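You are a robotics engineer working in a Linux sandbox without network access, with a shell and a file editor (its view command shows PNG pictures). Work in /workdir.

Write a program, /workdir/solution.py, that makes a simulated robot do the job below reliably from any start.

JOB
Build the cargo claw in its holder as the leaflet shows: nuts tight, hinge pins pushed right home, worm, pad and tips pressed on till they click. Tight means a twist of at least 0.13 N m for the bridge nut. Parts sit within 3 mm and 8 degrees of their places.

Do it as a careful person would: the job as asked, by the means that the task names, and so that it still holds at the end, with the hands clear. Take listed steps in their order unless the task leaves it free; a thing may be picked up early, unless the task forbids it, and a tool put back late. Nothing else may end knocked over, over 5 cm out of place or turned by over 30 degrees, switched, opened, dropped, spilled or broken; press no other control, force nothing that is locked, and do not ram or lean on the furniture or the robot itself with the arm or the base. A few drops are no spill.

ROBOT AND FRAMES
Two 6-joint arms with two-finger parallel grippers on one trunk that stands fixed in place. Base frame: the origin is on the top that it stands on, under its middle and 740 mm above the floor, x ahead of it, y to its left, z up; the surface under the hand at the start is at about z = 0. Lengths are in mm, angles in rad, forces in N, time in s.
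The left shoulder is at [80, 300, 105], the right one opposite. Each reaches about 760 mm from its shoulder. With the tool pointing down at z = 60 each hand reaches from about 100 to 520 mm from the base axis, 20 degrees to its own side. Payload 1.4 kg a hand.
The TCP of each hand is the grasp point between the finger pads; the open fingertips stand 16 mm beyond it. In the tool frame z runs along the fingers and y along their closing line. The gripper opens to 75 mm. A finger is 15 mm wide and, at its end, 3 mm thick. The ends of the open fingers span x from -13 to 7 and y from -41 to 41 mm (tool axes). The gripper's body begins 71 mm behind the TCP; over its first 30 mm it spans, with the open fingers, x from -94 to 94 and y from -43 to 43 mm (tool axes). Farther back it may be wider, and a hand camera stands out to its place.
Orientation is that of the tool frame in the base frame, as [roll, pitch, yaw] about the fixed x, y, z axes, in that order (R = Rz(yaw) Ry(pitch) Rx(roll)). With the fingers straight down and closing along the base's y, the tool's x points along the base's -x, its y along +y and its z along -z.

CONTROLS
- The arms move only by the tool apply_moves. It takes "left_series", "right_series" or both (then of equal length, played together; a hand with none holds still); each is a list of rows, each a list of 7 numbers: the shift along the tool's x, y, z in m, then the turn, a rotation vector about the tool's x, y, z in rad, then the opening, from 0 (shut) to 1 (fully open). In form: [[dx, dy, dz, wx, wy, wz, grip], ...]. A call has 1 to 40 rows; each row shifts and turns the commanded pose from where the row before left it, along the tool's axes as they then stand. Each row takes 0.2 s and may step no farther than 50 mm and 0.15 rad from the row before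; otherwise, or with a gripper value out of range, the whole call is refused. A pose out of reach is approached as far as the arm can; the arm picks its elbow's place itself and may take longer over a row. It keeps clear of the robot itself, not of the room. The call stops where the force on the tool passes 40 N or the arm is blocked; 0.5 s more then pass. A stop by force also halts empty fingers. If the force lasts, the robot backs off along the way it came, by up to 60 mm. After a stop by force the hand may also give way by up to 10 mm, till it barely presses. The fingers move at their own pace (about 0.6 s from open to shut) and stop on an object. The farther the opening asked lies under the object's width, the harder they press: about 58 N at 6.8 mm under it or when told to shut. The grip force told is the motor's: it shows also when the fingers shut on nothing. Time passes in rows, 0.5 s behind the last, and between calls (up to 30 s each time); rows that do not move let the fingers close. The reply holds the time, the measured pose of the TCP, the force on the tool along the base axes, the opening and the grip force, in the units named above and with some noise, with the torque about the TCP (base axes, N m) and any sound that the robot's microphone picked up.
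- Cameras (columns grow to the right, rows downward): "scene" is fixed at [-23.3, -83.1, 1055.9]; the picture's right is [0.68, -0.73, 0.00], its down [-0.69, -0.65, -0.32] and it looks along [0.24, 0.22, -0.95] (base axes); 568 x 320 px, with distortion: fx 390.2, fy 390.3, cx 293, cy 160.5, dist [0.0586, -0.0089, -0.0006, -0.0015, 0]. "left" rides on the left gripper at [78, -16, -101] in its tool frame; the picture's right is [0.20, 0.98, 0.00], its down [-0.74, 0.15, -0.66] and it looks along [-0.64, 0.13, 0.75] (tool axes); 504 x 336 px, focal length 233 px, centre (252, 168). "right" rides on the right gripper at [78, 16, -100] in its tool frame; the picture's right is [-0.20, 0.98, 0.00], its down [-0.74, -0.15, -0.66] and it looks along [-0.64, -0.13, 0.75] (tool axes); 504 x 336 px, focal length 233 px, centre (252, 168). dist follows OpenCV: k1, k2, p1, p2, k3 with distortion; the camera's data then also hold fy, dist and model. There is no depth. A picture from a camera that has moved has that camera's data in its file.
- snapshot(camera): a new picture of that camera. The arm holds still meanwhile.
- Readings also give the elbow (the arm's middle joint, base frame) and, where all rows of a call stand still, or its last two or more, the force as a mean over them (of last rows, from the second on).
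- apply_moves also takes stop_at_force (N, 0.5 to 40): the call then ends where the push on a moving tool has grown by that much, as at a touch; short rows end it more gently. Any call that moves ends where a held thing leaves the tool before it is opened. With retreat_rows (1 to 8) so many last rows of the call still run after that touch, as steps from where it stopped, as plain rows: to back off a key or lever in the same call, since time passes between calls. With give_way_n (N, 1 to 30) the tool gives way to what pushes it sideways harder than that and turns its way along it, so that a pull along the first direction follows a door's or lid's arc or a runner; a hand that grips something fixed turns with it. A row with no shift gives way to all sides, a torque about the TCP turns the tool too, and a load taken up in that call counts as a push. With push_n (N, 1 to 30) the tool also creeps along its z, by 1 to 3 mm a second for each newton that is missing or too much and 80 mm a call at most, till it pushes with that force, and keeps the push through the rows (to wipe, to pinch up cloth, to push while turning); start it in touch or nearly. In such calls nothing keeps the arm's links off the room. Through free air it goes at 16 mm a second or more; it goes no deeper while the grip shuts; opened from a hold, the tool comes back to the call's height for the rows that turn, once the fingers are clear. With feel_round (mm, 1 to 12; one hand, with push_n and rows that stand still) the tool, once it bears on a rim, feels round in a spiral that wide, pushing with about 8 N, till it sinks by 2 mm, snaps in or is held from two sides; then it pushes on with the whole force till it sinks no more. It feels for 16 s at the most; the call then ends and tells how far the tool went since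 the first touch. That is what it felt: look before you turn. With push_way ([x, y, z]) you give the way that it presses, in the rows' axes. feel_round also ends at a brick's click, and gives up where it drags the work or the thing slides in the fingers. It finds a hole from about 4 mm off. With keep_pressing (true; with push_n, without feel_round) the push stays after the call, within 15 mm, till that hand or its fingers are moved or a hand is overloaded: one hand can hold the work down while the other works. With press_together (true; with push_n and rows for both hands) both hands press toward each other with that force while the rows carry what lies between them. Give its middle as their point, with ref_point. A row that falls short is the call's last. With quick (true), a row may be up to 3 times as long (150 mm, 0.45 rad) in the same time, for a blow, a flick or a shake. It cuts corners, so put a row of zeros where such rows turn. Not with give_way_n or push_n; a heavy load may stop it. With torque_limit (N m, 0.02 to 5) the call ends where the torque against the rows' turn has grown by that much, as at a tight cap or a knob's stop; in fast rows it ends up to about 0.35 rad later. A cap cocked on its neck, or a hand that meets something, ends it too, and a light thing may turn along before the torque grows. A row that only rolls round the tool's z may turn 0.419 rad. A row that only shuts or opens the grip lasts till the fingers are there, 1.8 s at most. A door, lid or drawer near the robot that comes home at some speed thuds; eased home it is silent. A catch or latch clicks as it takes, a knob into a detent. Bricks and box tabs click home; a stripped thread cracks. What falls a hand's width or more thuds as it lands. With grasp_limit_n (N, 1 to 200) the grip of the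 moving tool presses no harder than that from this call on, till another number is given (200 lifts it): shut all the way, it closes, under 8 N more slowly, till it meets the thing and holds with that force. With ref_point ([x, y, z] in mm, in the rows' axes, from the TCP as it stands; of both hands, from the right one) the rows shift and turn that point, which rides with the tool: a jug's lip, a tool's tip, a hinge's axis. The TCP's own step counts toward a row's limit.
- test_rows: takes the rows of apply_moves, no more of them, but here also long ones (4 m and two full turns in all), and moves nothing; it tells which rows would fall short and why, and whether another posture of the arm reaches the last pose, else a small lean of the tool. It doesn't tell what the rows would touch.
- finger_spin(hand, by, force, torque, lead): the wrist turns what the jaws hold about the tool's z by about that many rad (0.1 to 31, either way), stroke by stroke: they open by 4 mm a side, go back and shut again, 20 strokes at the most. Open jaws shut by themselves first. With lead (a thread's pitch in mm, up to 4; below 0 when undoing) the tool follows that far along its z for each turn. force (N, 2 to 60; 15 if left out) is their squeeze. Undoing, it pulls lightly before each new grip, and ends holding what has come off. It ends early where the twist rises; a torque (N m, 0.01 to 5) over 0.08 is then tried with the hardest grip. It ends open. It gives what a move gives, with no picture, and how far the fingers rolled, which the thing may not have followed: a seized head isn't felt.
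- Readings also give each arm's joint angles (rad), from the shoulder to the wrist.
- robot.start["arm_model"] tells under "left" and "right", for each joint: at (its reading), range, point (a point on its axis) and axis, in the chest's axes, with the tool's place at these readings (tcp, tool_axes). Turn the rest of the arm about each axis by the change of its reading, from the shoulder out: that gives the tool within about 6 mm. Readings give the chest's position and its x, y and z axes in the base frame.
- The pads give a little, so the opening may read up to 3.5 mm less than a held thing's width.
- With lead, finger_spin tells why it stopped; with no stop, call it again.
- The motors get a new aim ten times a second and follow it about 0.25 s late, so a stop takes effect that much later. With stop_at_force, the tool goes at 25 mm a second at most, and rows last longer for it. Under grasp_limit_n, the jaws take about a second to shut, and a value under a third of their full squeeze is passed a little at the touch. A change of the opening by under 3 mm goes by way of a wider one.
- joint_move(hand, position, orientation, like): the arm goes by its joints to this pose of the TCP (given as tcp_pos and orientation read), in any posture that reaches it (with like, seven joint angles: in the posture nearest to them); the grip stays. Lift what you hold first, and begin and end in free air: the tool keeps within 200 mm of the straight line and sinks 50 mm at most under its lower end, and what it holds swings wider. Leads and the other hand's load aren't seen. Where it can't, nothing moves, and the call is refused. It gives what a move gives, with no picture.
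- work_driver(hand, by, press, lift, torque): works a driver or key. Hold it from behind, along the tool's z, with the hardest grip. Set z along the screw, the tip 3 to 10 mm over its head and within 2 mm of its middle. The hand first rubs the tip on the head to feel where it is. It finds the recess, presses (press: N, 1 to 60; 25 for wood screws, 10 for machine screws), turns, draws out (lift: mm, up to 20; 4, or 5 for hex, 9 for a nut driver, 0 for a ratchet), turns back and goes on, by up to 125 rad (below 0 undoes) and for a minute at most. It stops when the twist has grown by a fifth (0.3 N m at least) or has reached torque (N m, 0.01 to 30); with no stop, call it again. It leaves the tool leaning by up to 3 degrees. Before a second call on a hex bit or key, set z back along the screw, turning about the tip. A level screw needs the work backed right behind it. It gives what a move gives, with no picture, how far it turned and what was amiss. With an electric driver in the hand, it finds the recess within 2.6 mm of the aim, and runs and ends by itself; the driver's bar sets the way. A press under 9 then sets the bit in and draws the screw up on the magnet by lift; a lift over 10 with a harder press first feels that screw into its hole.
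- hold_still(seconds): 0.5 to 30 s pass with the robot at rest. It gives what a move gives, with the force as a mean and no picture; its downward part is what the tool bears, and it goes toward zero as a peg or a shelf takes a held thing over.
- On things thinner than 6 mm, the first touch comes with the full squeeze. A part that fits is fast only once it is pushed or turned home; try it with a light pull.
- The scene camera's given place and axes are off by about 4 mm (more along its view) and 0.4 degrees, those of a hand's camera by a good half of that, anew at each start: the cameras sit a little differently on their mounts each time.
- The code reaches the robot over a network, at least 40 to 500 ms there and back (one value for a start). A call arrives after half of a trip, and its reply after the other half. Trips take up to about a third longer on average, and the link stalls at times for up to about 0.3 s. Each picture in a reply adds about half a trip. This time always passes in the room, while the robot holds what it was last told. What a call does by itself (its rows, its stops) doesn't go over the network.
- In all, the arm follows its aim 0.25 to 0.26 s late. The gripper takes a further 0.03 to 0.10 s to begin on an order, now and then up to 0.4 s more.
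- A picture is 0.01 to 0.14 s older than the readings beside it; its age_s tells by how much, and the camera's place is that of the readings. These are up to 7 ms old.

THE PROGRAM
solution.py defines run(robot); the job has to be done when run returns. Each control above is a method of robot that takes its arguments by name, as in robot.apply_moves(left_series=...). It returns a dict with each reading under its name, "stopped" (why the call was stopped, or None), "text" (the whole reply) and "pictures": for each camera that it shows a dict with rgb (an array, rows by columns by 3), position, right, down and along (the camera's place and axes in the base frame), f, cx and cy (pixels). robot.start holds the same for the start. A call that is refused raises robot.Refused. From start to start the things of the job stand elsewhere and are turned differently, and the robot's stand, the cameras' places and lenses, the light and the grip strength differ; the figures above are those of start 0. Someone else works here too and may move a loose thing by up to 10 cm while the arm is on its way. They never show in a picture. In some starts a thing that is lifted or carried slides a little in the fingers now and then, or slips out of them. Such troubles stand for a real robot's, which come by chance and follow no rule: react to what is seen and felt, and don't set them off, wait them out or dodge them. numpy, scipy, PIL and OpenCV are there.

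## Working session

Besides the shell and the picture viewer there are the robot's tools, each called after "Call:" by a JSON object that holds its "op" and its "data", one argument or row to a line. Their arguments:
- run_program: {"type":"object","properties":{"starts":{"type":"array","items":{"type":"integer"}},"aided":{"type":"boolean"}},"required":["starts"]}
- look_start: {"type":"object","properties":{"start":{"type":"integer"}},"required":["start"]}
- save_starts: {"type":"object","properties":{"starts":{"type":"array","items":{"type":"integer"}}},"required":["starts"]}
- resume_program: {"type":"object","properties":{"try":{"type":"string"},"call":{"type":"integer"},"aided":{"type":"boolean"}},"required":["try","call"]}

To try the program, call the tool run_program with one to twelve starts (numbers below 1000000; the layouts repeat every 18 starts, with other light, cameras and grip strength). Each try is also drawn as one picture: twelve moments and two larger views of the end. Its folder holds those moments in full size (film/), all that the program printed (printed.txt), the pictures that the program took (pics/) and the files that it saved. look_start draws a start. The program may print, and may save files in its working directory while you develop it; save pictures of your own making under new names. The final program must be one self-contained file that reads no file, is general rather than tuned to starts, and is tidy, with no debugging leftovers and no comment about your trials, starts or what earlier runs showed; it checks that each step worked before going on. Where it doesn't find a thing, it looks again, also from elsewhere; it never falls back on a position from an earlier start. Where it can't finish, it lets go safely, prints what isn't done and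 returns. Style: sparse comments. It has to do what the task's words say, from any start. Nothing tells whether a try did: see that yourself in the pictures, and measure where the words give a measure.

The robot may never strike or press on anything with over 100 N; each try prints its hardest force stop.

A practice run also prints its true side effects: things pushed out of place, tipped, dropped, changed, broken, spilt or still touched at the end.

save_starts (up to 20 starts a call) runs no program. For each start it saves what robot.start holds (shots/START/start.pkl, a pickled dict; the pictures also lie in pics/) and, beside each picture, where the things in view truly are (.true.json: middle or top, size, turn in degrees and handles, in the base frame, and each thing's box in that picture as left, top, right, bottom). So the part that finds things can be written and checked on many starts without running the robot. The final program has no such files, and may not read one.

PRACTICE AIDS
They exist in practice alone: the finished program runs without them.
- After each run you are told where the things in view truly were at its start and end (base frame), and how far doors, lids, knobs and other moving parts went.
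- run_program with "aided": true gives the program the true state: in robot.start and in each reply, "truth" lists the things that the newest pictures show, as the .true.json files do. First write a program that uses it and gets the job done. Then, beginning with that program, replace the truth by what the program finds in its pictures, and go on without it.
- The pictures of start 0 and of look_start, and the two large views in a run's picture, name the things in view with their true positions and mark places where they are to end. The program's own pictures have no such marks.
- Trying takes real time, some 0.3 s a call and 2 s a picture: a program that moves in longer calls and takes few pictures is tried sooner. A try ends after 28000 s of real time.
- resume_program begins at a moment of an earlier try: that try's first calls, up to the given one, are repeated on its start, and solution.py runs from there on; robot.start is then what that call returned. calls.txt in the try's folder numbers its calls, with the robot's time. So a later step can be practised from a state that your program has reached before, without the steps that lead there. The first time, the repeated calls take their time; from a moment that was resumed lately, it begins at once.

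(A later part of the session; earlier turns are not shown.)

```bash
cd /workdir; W=170 ./ov '021_*' | tail -n +300 | cut -c1-170
```

```text
MOVE 1000 finger right 2.8 428 59 60 -> 357 -133 52 lean 30
MOVE 1035 pin right 4.5 184 155 6 -> 366 -142 64 lean 5
MOVE 1095 pin right 4.0 95 43 6 -> 283 -189 64 lean 10
SETBACK 1106 the pin is not where it was
MOVE 1106 pin right 3.8 266 -56 6 -> 348 -208 64 lean 30
MOVE 1176 pin right 3.6 158 -49 6 -> 283 -189 64 lean 30
MOVE 1232 pin right 3.3 115 31 6 -> 301 -124 64 lean 10
PINS 1321 2 2 2 2 -0.0 0.7 -1.1 0.7 true 367 -144 62 yaw 46.0 z 55.0 70.0 true 302 -125 62 yaw 136.0 z 55.0 70.0 true 284 -191 62 yaw -134.0 z 55.0 70.0 true 349 -209 62 
POKE 1326 left 2.7 -0.3 -0.5 -0.7 0.2 0.7 -0.6 
POKE 1354 right 2.5 0.1 0.5 -0.8 -0.2 -0.7 -0.5 
PINS 1390 2 2 -0.9 -0.0 true 302 -125 62 yaw 136.0 z 55.0 70.0 true 350 -209 62 yaw -44.0 z 55.0 70.0 
MOVE 1390 tip right 2.9 411 -427 11 -> 288 -129 141 lean 25
SETBACK 1404 the tip slipped out
FOUND 1423 tip 0.8 True 412.2 -427.6 10.6 0 0 1 0.9 -0.2 0 
MOVE 1423 tip right 3.0 412 -428 11 -> 287 -202 141 lean 15
 NOTE right heard: thud stopped in row 19 right hand : the held thing left the tool; the commanded pose is now the measured one 
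SETBACK 1445 the arm was stopped on its way
SETBACK 1445 the tip slipped out
FOUND 1482 tip 0.8 False 517.4 -389.7 5.8 -0.9 0.4 -0.0 0.0 0.0 -1 
MOVE 1482 tip right 15.8 517 -390 6 -> 125 5 1 lean 45
SETBACK 1525 something lies in the way
MOVE 1546 tip right 2.9 443 -291 11 -> 359 -200 141 lean 20
MOVE 1590 tip right 2.9 128 89 11 -> 288 -129 141 lean 20
MOVE 1632 tip right 2.8 461 -224 11 -> 359 -130 141 lean 25
MOVE 1677 tip right 2.8 397 -381 11 -> 287 -202 141 lean 25
END 1714.1 219 cpu 152 rss 286
=== 29
SURVEY 158.6 right left -685.0 575.0 {}
MOVE 165 servo left 6.6 178 -168 23 -> 327 -67 27 lean 40
MOVE 210 worm right 4.4 553 -480 17 -> 327 -68 52 lean 35
MOVE 260 bush right 3.9 351 -334 6 -> 327 -67 74 lean 10
MOVE 290 bridge right 3.8 410 -512 10 -> 326 -67 77 lean 15
 NOTE right stopped in row 9 right hand : the held thing left the tool; the commanded pose is now the measured one 
SETBACK 309 the arm was stopped on its way
SETBACK 309 the bridge slipped out
FOUND 326 bridge 0.7 True 411.9 -493.2 9.6 0 0 1 -1 0.0 0 true 414 -491 9 yaw -95.0 z 0.0 18.0 
MOVE 326 bridge right 3.8 412 -493 10 -> 326 -67 77 lean 25
MOVE 376 nut right 2.7 329 -181 8 -> 353 -67 93 lean 25
MOVE 410 nut right 2.5 312 -282 8 -> 299 -67 93 lean 20
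TIGHTEN 439 right lean 5
TIGHTEN 634 right lean 15
MOVE 856 pad right 3.6 420 -304 9 -> 325 -67 89 lean 20
MOVE 902 finger left 6.8 380 156 60 -> 245 266 1 lean 10
MOVE 930 finger left 3.1 244 265 51 -> 293 -34 52 lean 20
MOVE 1042 finger left 5.0 381 214 60 -> 125 -76 1 lean 15
MOVE 1081 finger right 2.7 126 -74 51 -> 293 -99 52 lean 20
MOVE 1114 finger right 3.6 379 97 60 -> 358 -35 52 lean 35
MOVE 1159 finger left 3.6 381 272 61 -> 358 -100 52 lean 35
MOVE 1194 pin left 8.6 145 188 6 -> 165 -155 6 lean 10
MOVE 1243 pin right 6.1 165 -157 6 -> 367 -44 64 lean 25
MOVE 1309 pin right 5.1 111 142 6 -> 283 -90 64 lean 10
MOVE 1356 pin right 3.2 259 120 6 -> 348 -109 64 lean 35
MOVE 1478 pin left 2.6 167 52 6 -> 302 -25 64 lean 5
PINS 1552 3 2 np.int64 2 3 -0.2 0.0 -2.1 0.4 true 367 -43 62 yaw 47.0 z 55.0 70.0 true 302 -25 62 yaw 135.0 z 55.0 70.0 true 283 -91 62 yaw -132.0 z 55.0 70.0 true 350 -1
MOVE 1561 tip right 3.2 357 -407 11 -> 360 -32 141 lean 25
MOVE 1606 tip right 2.8 257 -277 11 -> 288 -103 141 lean 20
MOVE 1645 tip right 2.6 412 -220 11 -> 360 -102 141 lean 25
MOVE 1680 tip right 2.6 386 -366 11 -> 289 -31 141 lean 25
END 1721.7 228 cpu 137 rss 272
=== 30
SURVEY 77.2 right left -545.0 430 {}
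MOVE 90 servo right 8.3 319 -222 23 -> 136 10 1 lean 10
MOVE 128 servo left 6.7 145 5 23 -> 325 -67 27 lean 25
MOVE 183 worm left 2.8 113 -56 17 -> 325 -68 52 lean 20
MOVE 228 bush right 3.9 382 -360 6 -> 325 -67 74 lean 10
MOVE 262 bridge right 3.1 140 -425 10 -> 325 -67 77 lean 15
SETBACK 276 the bridge is not where it was
FOUND 294 bridge 0.7 True 51.7 -450.8 9.6 0 0 1 0.7 0.6 0 true 52 -451 9 yaw -47.0 z 0.0 18.0 
MOVE 294 bridge right 3.2 52 -451 10 -> 325 -67 77 lean 10
MOVE 394 nut right 2.5 351 -296 8 -> 352 -67 93 lean 20
 NOTE right heard: thud stopped in row 9 right hand : the held thing left the tool; the commanded pose is now the measured one 
SETBACK 418 the arm was stopped on its way
SETBACK 418 the nut slipped out
FOUND 550 nut 0.5 False 321 -11.9 13.5 -0.4 -0.8 0.3 -0.0 0.4 0.9 
SETBACK 550 the nut cannot be reached
MOVE 889 nut right 2.5 340 -354 8 -> 297 -67 93 lean 15
FOUND 1067 nut 0.5 False 325.5 -121.3 13.1 0.9 0.1 -0.4 -0.3 -0.1 -0.9 
SETBACK 1067 the nut cannot be reached
FOUND 1100 nut 0.6 False 332.8 -126.2 5.2 -0.1 0.3 0.9 -0.7 0.6 -0.3 
SETBACK 1100 the nut cannot be reached
FOUND 1312 nut 0.5 False 318.5 -10.9 15.8 0.5 -0.2 -0.8 -0.8 0.0 -0.5 
SETBACK 1312 the nut cannot be reached
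SETBACK 1622 no nut was found
SETBACK 1917 no nut was found
SETBACK 2238 no nut was found
CAPPED
END 2350.2 358 cpu 393 rss 267
=== 33
SURVEY 112.2 right left -685.0 625.0 {}
MOVE 119 servo right 6.9 408 -209 23 -> 327 -67 27 lean 25
MOVE 157 worm right 2.3 177 -151 17 -> 327 -67 52 lean 15
MOVE 189 bush right 3.6 264 -287 6 -> 327 -67 74 lean 10
MOVE 220 bridge right 3.8 467 -210 10 -> 327 -67 77 lean 15
MOVE 290 nut right 2.6 254 -335 8 -> 300 -67 93 lean 15
MOVE 326 nut right 2.6 294 -242 8 -> 353 -67 93 lean 20
TIGHTEN 355 right lean 5
 DESYNC
TIGHTEN 559 right lean 5
MOVE 763 pad right 3.6 465 -413 9 -> 327 -67 89 lean 20
SETBACK 772 the pad is not where it was
FOUND 793 pad 0.8 False 552.6 -459.9 5.4 0.0 0.0 -1 1 0.0 0.0 true 552 -459 8 yaw -8.0 z 0.0 16.0 
SETBACK 793 the pad cannot be reached
FOUND 813 pad 0.8 False 551.0 -458.9 4.5 0.0 -0.0 -1 -0.5 -0.8 0.0 true 552 -459 8 yaw -8.0 z 0.0 16.0 
SETBACK 813 the pad cannot be reached
FOUND 836 pad 0.8 True 550.7 -459.1 8.6 0 0 1 0.7 -0.6 0 true 552 -459 8 yaw -8.0 z 0.0 16.0 
MOVE 836 pad right 3.6 551 -459 9 -> 327 -67 89 lean 25
MOVE 868 finger right 8.6 431 184 60 -> 125 6 1 lean 45
 DESYNC
 DESYNC
MOVE 920 finger left 2.7 123 7 51 -> 294 -34 52 lean 25
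MOVE 954 finger left 4.9 410 238 60 -> 125 4 1 lean 15
MOVE 994 finger right 2.6 124 4 51 -> 294 -99 52 lean 20
MOVE 1032 finger right 5.2 453 129 60 -> 359 -35 52 lean 40
MOVE 1072 finger left 3.6 389 291 60 -> 359 -100 52 lean 35
MOVE 1124 pin left 12.9 168 252 6 -> 125 105 6 lean 15
MOVE 1178 pin right 6.0 125 103 6 -> 368 -44 64 lean 0
MOVE 1242 pin left 5.4 146 193 6 -> 125 5 6 lean 5
MOVE 1270 pin left 3.2 127 4 6 -> 285 -90 64 lean 30
MOVE 1339 pin right 3.8 284 175 6 -> 350 -109 64 lean 35
MOVE 1455 pin right 2.8 258 131 6 -> 303 -25 64 lean 10
PINS 1535 2 2 2 2 0.3 0.9 -1.9 -0.0 true 368 -44 62 yaw 46.0 z 55.0 70.0 true 302 -25 62 yaw 136.0 z 55.0 70.0 true 284 -90 62 yaw -135.0 z 55.0 70.0 true 350 -109 62 yaw
POKE 1541 left 3.2 -0.2 -0.5 -0.8 0.2 0.7 -0.5 
PINS 1581 2 -0.8 true 301 -25 62 yaw 136.0 z 55.0 70.0 
MOVE 1590 tip right 3.0 342 -253 11 -> 361 -102 141 lean 20
MOVE 1622 tip right 3.0 472 -67 11 -> 290 -103 141 lean 20
MOVE 1661 tip right 2.7 335 -334 11 -> 290 -30 141 lean 20
MOVE 1700 tip right 2.7 393 -296 11 -> 362 -31 141 lean 25
END 1745.3 224 cpu 149 rss 272
=== 35
SURVEY 86.8 right left -535.0 545.0 {}
MOVE 87 servo right 6.2 461 -49 23 -> 328 -66 27 lean 25
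MOVE 124 worm right 2.2 459 -178 17 -> 328 -66 52 lean 15
MOVE 159 bush right 3.6 172 -77 6 -> 328 -66 74 lean 10
MOVE 188 bridge right 3.6 508 -370 10 -> 328 -65 77 lean 35
MOVE 234 nut right 2.6 242 -388 8 -> 300 -65 93 lean 15
MOVE 267 nut right 2.5 350 -206 8 -> 354 -66 93 lean 20
TIGHTEN 299 right lean 5
TIGHTEN 497 right lean 5
MOVE 697 pad right 3.8 214 -449 9 -> 327 -66 89 lean 25
MOVE 744 finger left 9.7 451 185 60 -> 126 5 1 lean 10
MOVE 770 finger left 3.6 127 4 51 -> 295 -33 52 lean 15
 NOTE left stopped in row 14 left hand : the held thing left the tool; the commanded pose is now the measured one 
SETBACK 793 the arm was stopped on its way
SETBACK 793 the finger slipped out
FOUND 841 finger 0.8 False 249.3 58.1 26.2 0.6 0.6 0.3 0.2 0.2 -0.9 true 247 56 27 yaw 44.0 z -20.0 73.0 
MOVE 854 finger left 7.0 463 301 60 -> 126 -54 1 lean 10
MOVE 881 finger left 2.7 125 -55 51 -> 295 -33 52 lean 25
MOVE 936 finger left 7.3 249 58 26 -> 125 -56 1 lean 40
MOVE 979 finger right 2.7 126 -54 51 -> 294 -98 52 lean 25
MOVE 1025 finger left 6.6 444 127 60 -> 124 5 1 lean 15
MOVE 1066 finger right 3.3 124 4 51 -> 360 -34 52 lean 20
MOVE 1112 finger left 3.5 457 243 60 -> 359 -99 52 lean 35
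MOVE 1155 pin left 6.8 337 55 6 -> 125 5 6 lean 10
MOVE 1202 pin right 4.8 126 2 6 -> 369 -43 64 lean 5
MOVE 1265 pin left 3.7 290 264 6 -> 285 -89 64 lean 30
MOVE 1323 pin right 3.2 224 129 6 -> 350 -108 64 lean 30
MOVE 1442 pin left 2.6 122 124 6 -> 304 -24 64 lean 5
PINS 1516 2 2 2 2 -0.5 0.2 0.8 0.9 true 367 -44 62 yaw 46.0 z 55.0 70.0 true 302 -25 62 yaw 136.0 z 55.0 70.0 true 284 -91 62 yaw -134.0 z 55.0 70.0 true 350 -109 62 yaw 
POKE 1516 left 1.5 0.5 -0.3 -0.7 -0.7 0.2 -0.6 
POKE 1547 right 2.9 0.4 0.4 -0.7 -0.5 -0.5 -0.6 
PINS 1578 2 2 -1.6 -0.5 true 284 -91 62 yaw -134.0 z 55.0 70.0 true 350 -109 62 yaw -44.0 z 55.0 70.0 
MOVE 1578 tip right 2.9 439 -261 11 -> 362 -31 141 lean 30
 NOTE right heard: thud 
 NOTE right stopped right hand : the held thing left the tool; the commanded pose is now the measured one 
SETBACK 1598 the tip slipped out
FOUND 1624 tip 0.7 False 398.4 -95.7 17.1 -0.8 0.4 -0.0 -0.0 0.0 1 
MOVE 1624 tip right 23.7 398 -96 17 -> 133 -90 9 lean 95
SETBACK 1644 the tip has to be reached another way
MOVE 1644 tip right 32.3 398 -96 17 -> 133 -89 9 lean 95
SETBACK 1657 the tip has to be reached another way
SETBACK 1657 the tip cannot be reached
FOUND 1680 tip 0.8 False 398.2 -97.0 15.5 -0.8 0.4 -0.0 0 -0.0 -1 
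MOVE 1680 tip right 36.6 398 -97 16 -> 133 -89 9 lean 95
FOUND 1742 tip 0.8 False 121.1 -97.8 7.9 -0.8 -0.5 0 0.0 -0.0 1 
MOVE 1742 tip right 14.1 121 -98 8 -> 285 85 1 lean 45
SETBACK 1788 something lies in the way
MOVE 1810 tip right 2.7 261 154 11 -> 290 -29 141 lean 25
MOVE 1847 tip right 2.7 408 -326 11 -> 362 -31 141 lean 20
MOVE 1890 tip right 2.7 323 -283 11 -> 290 -101 141 lean 20
MOVE 1925 tip right 2.6 447 -220 11 -> 362 -101 141 lean 25
END 1971.8 256 cpu 214 rss 307
```

```bash
cd /workdir; cat src/j_hand.py
```

```text
# ---------------------------------------------------------------- picking and placing

GAP, OVER = 2.5, 5
AIMS = np.moveaxis(np.mgrid[-6:6.1:0.25, -6:6.1:0.25], 0, -1)


def passing(offsets, room):
    """The chance that a nose so far off its line gets past a ledge."""
    return 1 / (1 + norm(offsets / room, axis=-1) ** 6)


class Handler(Planner):
    """Takes parts up and brings them into their seats."""

    def go(self, arm, speed, *goals, rest=1):
        """Moves along straight lines through true tool poses."""
        path = np.vstack([arm.line(b, a) for a, b in zip((arm.tool(), *goals), goals)])
        if arm.link.room(path).min() < -0.03 or not arm.follow(path, speed, None, rest):
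            raise Setback("the hand did not get through")

    def leave(self, arm, speed=50):
        """Goes back out of a tight place, the way that the hand came."""
        refuge, arm.refuge = arm.refuge, None
        if refuge is not None:
            reachable = arm.link.room(arm.line(refuge)).min() > -0.03
            self.go(arm, speed, refuge if reachable else arm.tool() @ shift(z=-25), rest=2)

    def in_jaws(self, part, cov):
        """Turns a covariance about the pinch, in the tool's axes, into one of the held part."""
        A = adjoint(inv(part.local()) @ shift(*PINCH))
        cov = A @ cov @ A.T
        if part.kind.round:
            cov[5] = cov[:, 5] = 0
        return cov

    def slide(self, part, mm, deg):
        """Covariance of a slide between the jaws, which goes mostly downward."""
        down = np.r_[part.parent.tool()[2, :3] * [1, 0, 1], 0, 0, 0] * mm
        return self.in_jaws(part, spread([0.6 * mm, 0.1 * mm, 0.6 * mm], [0.2 * deg, deg, 0.2 * deg]) + np.outer(down, down))

    def unsure_grip(self, part):
        """Covariance of a part just grasped; the camera tells least along its line of sight."""
        ray = unit(PINCH - part.parent.lens[:3, 3])
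        ray = np.r_[ray * [1, 0, 1] * 0.75 / np.clip(-part.parent.tool()[2, :3] @ ray, 0.3, 0.68), 0, 0, 0]
        return self.in_jaws(part, spread([0.5, 0.22, 0.5], [0.6, 1, 0.6]) + np.outer(ray, ray))

    def forget(self, part):
        self.lost[part.kind.name] = part.centre()
        self.ghosts += [(part.kind, part.pose())] * (part.parent is None)
        if part.seat:
            part.seat.part = None
        if part in self.things:
            self.things.remove(part)

    def check_grip(self, arm):
        if arm.held and arm.width < arm.held.width - 5.5:
            part, arm.held = arm.held, None
            self.forget(part)
            raise Setback(f"the {part.kind.name} slipped out")

    def gauge(self, view, parent=None):
        """Measures the holder, and a part in it that the next one goes onto."""
        if view.sees(self.holder, 1):
            view.take_bearings(self.holder)
        if parent not in (None, self.holder) and view.sees(parent, 1):
            self.belief.loosen(parent.block, parent.seat.play / 12)
            fit, slack = view.measure(parent, surprise=3.5), 16 * parent.seat.play
            if not fit.good and (wide := view.fit(parent, slack)).alike and wide.score > max(0.55, fit.score + 0.1):
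                log("    parent moved", wide.change * [1, 1, 1, 57, 57, 57], "%.2f %.2f" % (fit.score, wide.score))  #dev
                self.belief.loosen(parent.block, slack)
                view.take(wide)

    def sight(self, arm, seat=None, pressed=False):
        """Measures the held part, which may have slid, and what its seat belongs to. False if the part is amiss."""
        self.check_grip(arm)
        view, part, tries = View(arm, self.things), arm.held, []
        if seat:
            self.gauge(view, seat.parent)
        for handicap, mm, deg in ((0, 0.05, 1.2 if pressed else 0.2), (0.1, 2, 5), (0.14, 5, 12)):
            cov = self.slide(part, mm, deg)
            fit = view.fit(part, cov)
            rise = part.pose()[2, :3] @ (apply(twist(fit.change), part.middle) - part.middle)
            handicap += 0.03 * max(fit.surprise - 2.5, 0) + 0.1 * (rise > 1.5 and not pressed)
            tries.append((fit.score * fit.alike - handicap, cov, fit))
            hidden = tries[0][2].shown < 0.65 * part.shown
            if hidden or tries[-1][0] > part.score - 0.08:
                break
        _, cov, fit = max(tries, key=lambda one: one[0])
        fit.good = fit.score > 0.4 and (fit.alike or fit.surprise < 3 and fit.count > 15)
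        if fit.good:
            self.belief.loosen(part.block, cov)
            view.take(fit)
            part.score, part.shown = fit.score, part.shown or fit.shown
        show(view, [(part, fit)] + FITS)  #dev
        if fit is not tries[0][2]: log("    slid", fit.good, fit.change * [1, 1, 1, 57, 57, 57], [round(t[2].score, 2) for t in tries])  #dev
        if hidden: log("    hidden %.2f %.2f" % (fit.shown, part.shown))  #dev
        return fit.good or hidden

    def approach(self, move, opening):
        """Brings the open jaws round a part."""
        arm, part = move.arm, move.part
        goal, planned = lambda: part.pose() @ move.hold, part.centre()
        self.travel(arm, arm.joints_for(moved(goal(), move.out)), opening)
        doubt = part.seat.play / 12 if part.seat else lying(part.kind, part.pose(), 1, 1.5)
        self.belief.loosen(part.block, doubt)
        view = self.look(arm)
        fit = view.measure(part, surprise=8) if part in self.things else None
        if fit: show(view, [(part, fit)])  #dev
        if not part.seat and not (fit and fit.good):
            self.forget(part)
            raise Setback(f"the {part.kind.name} is not where it was")
        arm.refuge = moved(goal(), move.out)
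        way = arm.line(goal(), arm.refuge)
        if norm(part.centre() - planned) > 8 or not self.terrain(arm, part).around(arm, way, hand_points(opening - 2)[::2]).all():
            arm.refuge = None
            raise Setback(f"the {part.kind.name} has to be reached another way")
        self.go(arm, 45, arm.refuge, moved(goal(), unit(move.out)), rest=2)
        view = View(arm, self.things)
        self.gauge(view)
        self.belief.loosen(part.block, doubt / 4)
        fit = view.measure(part, surprise=9)
        show(view, [(part, fit)])  #dev
        if not fit.good and not part.seat:
            raise Setback(f"the {part.kind.name} was lost from sight")
        weight = leeway(UP, 1.7, 1.5, 2, 6 if part.kind.round else 2.5)
        arm.settle(goal(), PINCH, weight, 4)
        if norm(weight @ arm.error(goal(), PINCH)) > 3:
            raise Setback(f"the jaws did not get round the {part.kind.name}")

    def grasp(self, move):
        arm, part, opening = move.arm, move.part, move.width + move.part.gap
        self.approach(move, opening)
        error = untwist(inv(arm.tool() @ shift(*PINCH)) @ part.pose() @ move.hold @ shift(*PINCH))
        log("  closing", error * [1, 1, 1, 57, 57, 57], tell(self, part))  #dev
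        arm.shut()
        log("  closed", arm.width, arm.squeeze, arm.force)  #dev
        if not -5 < arm.width - move.width < 2:
            arm.wait(3, max(opening, arm.width + part.gap))
            raise Setback(f"the jaws missed the {part.kind.name}")
        part.grip = shift(*PINCH) @ twist(error * [1, 0, 1, 0, 1, 0]) @ shift(*-PINCH) @ inv(move.hold)
        part.width, part.hold = move.width, move.hold
        arm.held, arm.refuge = part, moved(arm.tool(), self.lift(part))
        self.regard(arm)

    def regard(self, arm):
        """Starts afresh from the pose in which the held part was grasped."""
        part = arm.held
        part.put(arm, part.grip, 1e-8 * np.eye(6))
        part.score, part.shown, part.exit, part.gap = 0.65, 0, None, WIDE
        self.belief.loosen(part.block, self.unsure_grip(part))

    def pick(self, move):
        self.grasp(move)
        self.leave(move.arm, 45)
        self.sight(move.arm)

    def target(self, part, seat, turn, back, aside=(0, 0)):
        """The tool's pose that has the held part so far back from its seat, and so far off its line."""
        return moved(seat.pose() @ turn, np.r_[aside, -back] @ seat.axes()) @ inv(part.local())

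    def offset(self, part, seat):
        """How far the part's nose is off its line, in two directions, and how far it has yet to go."""
        return seat.axes() @ (apply(part.pose(), seat.nose) - apply(seat.pose(), seat.nose)) * [1, 1, -1]

    def offset_change(self, part, seat):
        """The change of that offset per change of the belief."""
        W, G = part.place()
        return (seat.axes() * [[1], [1], [-1]]) @ np.c_[np.eye(3), -skew(apply(W, seat.nose))] @ (G - seat.parent.place()[1])

    def stance_for(self, arm, seat, terrain):
        """The stance at a seat for the held part; a grip that is only a little off the planned one may count as that."""
        part, hold = arm.held, inv(arm.held.local())
        off = untwist(inv(hold) @ part.hold)
        holds = np.array([hold, hold @ twist(off / max(1, norm(off[:3]) / 3, norm(off[3:]) / 0.06))])
        exact, near = self.stances(arm, terrain, part.kind, seat.pose(), seat.turns, holds, part.width + seat.gap - 2,
                                   -seat.way() * (seat.entry + HOVER), 0.02)
        return exact if np.isfinite(exact.cost) else near

    def carry(self, arm, seat):
        """Brings the held part before its seat. Returns the stance for it."""
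        part, terrain = arm.held, self.terrain(arm)
        stance = self.stance_for(arm, seat, terrain)
        if np.isinf(stance.cost):
            raise Setback(f"the {part.kind.name} cannot be seated as it is held")
        backs = seat.entry + HOVER + np.arange(0, 50, 5)
        Q = arm.joints_for(np.array([self.target(part, seat, stance.turn, back) for back in backs]))
        Q = Q[np.cumprod(arm.link.room(Q) > 0.01) > 0]
        clear = terrain.around(arm, Q, self.load_points(arm, arm.width))
        k = np.argmax(np.minimum(clear, 10) * np.cumprod(terrain.around(arm, Q, hand_points(arm.width)) > 0))
        log("  carry", "%.1f" % stance.cost, Q[k], backs[k], clear[k], stance.out)  #dev
        self.travel(arm, Q[k])
        if not self.sight(arm, seat) and not self.sight(arm, seat) and seat.parent:
            part.suspect = True
            raise Setback(f"the {part.kind.name} cannot be made out in the hand")
        arm.refuge = self.target(part, seat, stance.turn, backs[k])
        return stance

    def chances(self, part, seat, room, misses):
        """For each of the aims, how likely it is to get the nose past a ledge that it has missed at some offsets."""
        H = self.offset_change(part, seat)[:2]
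        doubt = H @ self.belief.P @ H.T + 0.6 ** 2 * np.eye(2)
        hole = (1 + ((AIMS @ inv(doubt)) * AIMS).sum(-1) / 3) ** -2.5
        for miss in misses:
            hole *= 1 - 0.9 * passing(AIMS - miss, room)
        chance = cv2.filter2D(hole, -1, passing(AIMS, room), borderType=cv2.BORDER_CONSTANT)
        return chance * np.exp(-(AIMS ** 2).sum(-1) / 40)

    def align(self, arm, seat, turn, ledge, misses):
        """Holds the nose just short of a ledge, where it has a good chance to pass. False if it stays far off."""
        part, nose = arm.held, apply(arm.held.local(), seat.nose)
        weight = leeway(seat.way(), 1, 1.2, 1.3, 6 if part.kind.round else 1)
        weight[:3, :3] = seat.axes() / np.r_[np.clip(ledge.room / 2.5, 0.35, 1), 1.2][:, None]
        for k in range(7):
            if k in (1 if misses else 0, 4):
                self.sight(arm, seat)
            chance, offset = self.chances(part, seat, ledge.room, [miss - ledge.centre for miss in misses]), self.offset(part, seat)
            aim, off = AIMS.reshape(-1, 2)[chance.argmax()] + ledge.centre, norm(AIMS + ledge.centre - offset[:2], axis=2)
            goal = self.target(part, seat, turn, ledge.depth + GAP, aim)
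            log("    align", offset, aim, "%.2f" % (chance.flat[off.argmin()] / chance.max()), np.degrees(arm.error(goal, nose)[3:]), arm.force)  #dev
            ready = abs(offset[2] - ledge.depth - GAP) < 1.5 + 0.15 * k and norm((weight @ arm.error(goal, nose))[3:]) < 1.1 + 0.2 * k
            if ready and chance.flat[off.argmin()] > (0.88 - 0.04 * k) * chance.max():
                return True
            arm.nudge(goal, nose, weight)
        return norm(self.offset(part, seat)[:2] - aim) < 4

    def press(self, arm, seat, turn, ledge, vigour):
        """Moves the held part on until it clicks, bears on something or is deep enough to sink by itself.
        Returns the offset at which its nose came to the ledge."""
        part, efforts = arm.held, [(force, rocking) for force in seat.presses for rocking in (False, True)]
        nose, start = apply(part.local(), seat.nose), self.offset(part, seat)
        step = max(start[2] - ledge.depth, 0) + OVER
        free = arm.advance(seat.way(), nose, step) > step - 2.5
        touch = (2 * start + self.offset(part, seat)) / 3
        for _ in range(16):
            self.check_grip(arm)
            offset = self.offset(part, seat)
            log("  pressed", free, offset, arm.force, arm.clicked)  #dev
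            if self.taken(arm, seat) or offset[2] < -7:
                break
            if free and offset[2] > 1.5:
                step = min(offset[2] + (not seat.sinks), 9)
                centre = next((ahead.centre for ahead in seat.ledges if ahead.depth < offset[2]), 0)
                aside = np.where((ledge.room < 2) & (offset[2] < ledge.depth), offset[:2], centre)
                self.go(arm, 25, self.target(part, seat, turn, offset[2] - step, aside))
                free = offset[2] - self.offset(part, seat)[2] > step - 2
                continue
            inside = seat.gate.depth - offset[2]
            fitting = [(force, rocking) for force, rocking in efforts if
                       (inside > 4 and offset[2] > seat.jams if rocking else inside > 1.5 or force == seat.presses[0])]
            if not fitting:
                break
            force, rocking = fitting[0]
            if rocking:
                log("  rock", force)  #dev
                arm.rock(0.8 * force * seat.way(), 2.5 * seat.axes()[:2], nose)
            else:
                arm.push(force * vigour ** (inside > 1.5) * seat.way(), nose)
            free = offset[2] - self.offset(part, seat)[2] > 1.5
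            if not free:
                efforts.remove(fitting[0])
        return touch[:2]

    def taken(self, arm, seat):
        """Whether the seat has clicked, or the part is where it sinks by itself."""
        return arm.clicked if seat.clicks else seat.sinks and self.offset(arm.held, seat)[2] < 1.5

    def bearing(self, part, seat):
        """Works out which ledge has stopped the nose, and learns from that. Returns None if it passed them all."""
        H, accounts, room = self.offset_change(part, seat), [], np.array([5.0, 5.0])
        for ledge in [*seat.ledges, None]:
            mean, sd = np.array([0, 0, ledge.depth if ledge else -seat.sinks]), np.r_[np.hypot(room / 2, 0.35), 0.5]
            doubt, gap = H @ self.belief.P @ H.T + np.diag(sd ** 2), mean - self.offset(part, seat)
            accounts.append((gap @ np.linalg.solve(doubt, gap) + np.log(np.linalg.det(doubt)), ledge, mean, sd))
            room = np.minimum(room, ledge.room + abs(ledge.centre) if ledge else 0)
        misfit, ledge, mean, sd = min(accounts, key=lambda account: account[0])
        sd *= max(1, misfit / 20)
        log("  bearing", self.offset(part, seat), np.sqrt(np.diag(H @ self.belief.P @ H.T)), np.round([a[0] for a in accounts], 1), tell(self, part))  #dev
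        for k in [0, 1] * (ledge is not seat.ledges[0]) + [2] * bool(ledge):
            self.belief.learn(H[k], mean[k] - self.offset(part, seat)[k], sd[k])
        log("  learnt", self.offset(part, seat))  #dev
        return ledge

    def insert(self, arm, seat, turn):
        """Gets the held part into its seat, by sight and by what each touch tells."""
        part, arm.clicked, misses = arm.held, False, defaultdict(list)
        for vigour in (1, 1.25, 1.45):
            ledge, start = seat.gate, arm.refuge
            if ledge is not seat.ledges[0]:
                start = self.target(part, seat, turn, seat.entry + GAP + 2, ledge.centre)
                self.go(arm, 35, start)
                arm.settle(start, apply(part.local(), seat.nose), leeway(seat.way(), 1.2, 3, 2, 2))
            self.go(arm, 35, start, self.target(part, seat, turn, ledge.depth + GAP + 0.5, ledge.centre), rest=2)
            for count in range(6):
                if not self.align(arm, seat, turn, ledge, misses[ledge.depth]):
                    break
                log("  aligned %.0f" % self.robot.clock, len(misses[ledge.depth]), self.offset(part, seat), tell(self, part))  #dev
                touch = self.press(arm, seat, turn, ledge, vigour)
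                if self.taken(arm, seat):
                    return
                before = self.offset(part, seat)
                self.sight(arm, seat, True)
                stop, offset = self.bearing(part, seat), self.offset(part, seat)
                if arm.clicked if seat.clicks else not stop and offset[2] < seat.slack + 0.3 * count:
                    return
                stop = stop or (ledge if seat.clicks else Ledge(offset[2], np.array([3.0, 3.0]), np.zeros(2)))
                misses[stop.depth].append(touch + (offset - before)[:2] if stop is ledge else offset[:2])
                ledge = stop
            arm.relax()
            self.go(arm, 30, arm.refuge, rest=0)
            arm.sync(arm.aim)
            self.belief.loosen(part.block, self.unsure_grip(part))
            self.sight(arm, seat, True)
        part.suspect = True
        raise Setback(f"the {part.kind.name} does not go in")

    def set_down(self, arm, seat, turn):
        part = arm.held
        goal, foot = self.target(part, seat, turn, 4), apply(part.local(), part.middle)
        self.go(arm, 35, arm.refuge, goal)
        arm.settle(goal, foot, leeway(UP, 5, 2, 1.5, 8))
        for _ in range(3):
            step = max(apply(arm.tool(), self.load_points(arm, arm.width))[:, 2].min() - TABLE, 0) + 4
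            if arm.advance(-UP, foot, step) < step - 2:
                break
        log("  down", self.offset(part, seat), arm.force)  #dev
        if apply(arm.tool(), self.load_points(arm, arm.width))[:, 2].min() > 8:
            self.table[norm(CELLS - part.centre() * [1, 1, 0], axis=2) < part.radius + 30] = False
            raise Setback("something lies in the way")

    def unseat(self, part, T):
        """Counts a part that stands short of its seat, at T, as loose again."""
        part.put(None, T, spread(1, 1))
        part.seat.part, part.seat = None, None

    def check_seated(self, view, part, clicked):
        seat = part.seat
        way = np.r_[part.pose()[:3, :3].T @ seat.way(), 0, 0, 0]
        home, short = view.fit(part), view.fit(part, np.outer(way, way) * 6 ** 2)
        log("  check", "%.2f %.2f %.1f" % (home.score, short.score, -short.change @ way))  #dev
        seen_short = short.alike and -short.change @ way > seat.slack and short.score > max(home.score + 0.12, 0.5)
        if not clicked if seat.clicks else seen_short:
            self.unseat(part, part.pose() @ twist(short.change))
            raise Setback(f"the {part.kind.name} is not home")

    def release(self, arm, seat, stance):
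        """Lets go of a part that is in its seat or on the table, and looks whether it stays."""
        part, kind = arm.held, seat.kind
        arm.relax()
        if seat.clicks and not arm.clicked:
            arm.push(seat.presses[-1] * seat.way(), apply(part.local(), seat.nose))
            arm.relax()
        W = part.pose()
        arm.wait(2, part.width + seat.gap)
        arm.held, arm.refuge = None, moved(arm.tool(), stance.out)
        if seat.parent:
            part.put(seat.parent, moved(seat.T, -seat.sinks * UP), seat.play)
            seat.part, part.seat = part, seat
        elif kind.stands(seat.T):
            W = kind.stood(W)
            part.put(None, W, lying(kind, W, 3, 4))
        else:
            part.put(None, W, spread(3, 4))
            part.suspect = True
        self.leave(arm)
        view = View(arm, self.things)
        self.gauge(view)
        if seat.parent:
            self.check_seated(view, part, arm.clicked)
        fit = view.measure(part, surprise=3.5 if seat.parent else 6)
        if not seat.parent and not fit.good:
            self.belief.loosen(part.block, lying(kind, W, 10, 15))
            fit = view.measure(part, 0.58)
        show(view, FITS[::-1])  #dev
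        log("  released %.0f" % self.robot.clock, part.kind.name, fit.good, self.belief.x[part.block] * [1, 1, 1, 57, 57, 57], tell(self, part))  #dev
        if not seat.parent and (part.suspect or not fit.good):
            self.forget(part)

    def place(self, arm, seat):
        stance = self.carry(arm, seat)
        if seat.parent:
            self.insert(arm, seat, stance.turn)
        else:
            self.set_down(arm, seat, stance.turn)
        self.release(arm, seat, stance)
```

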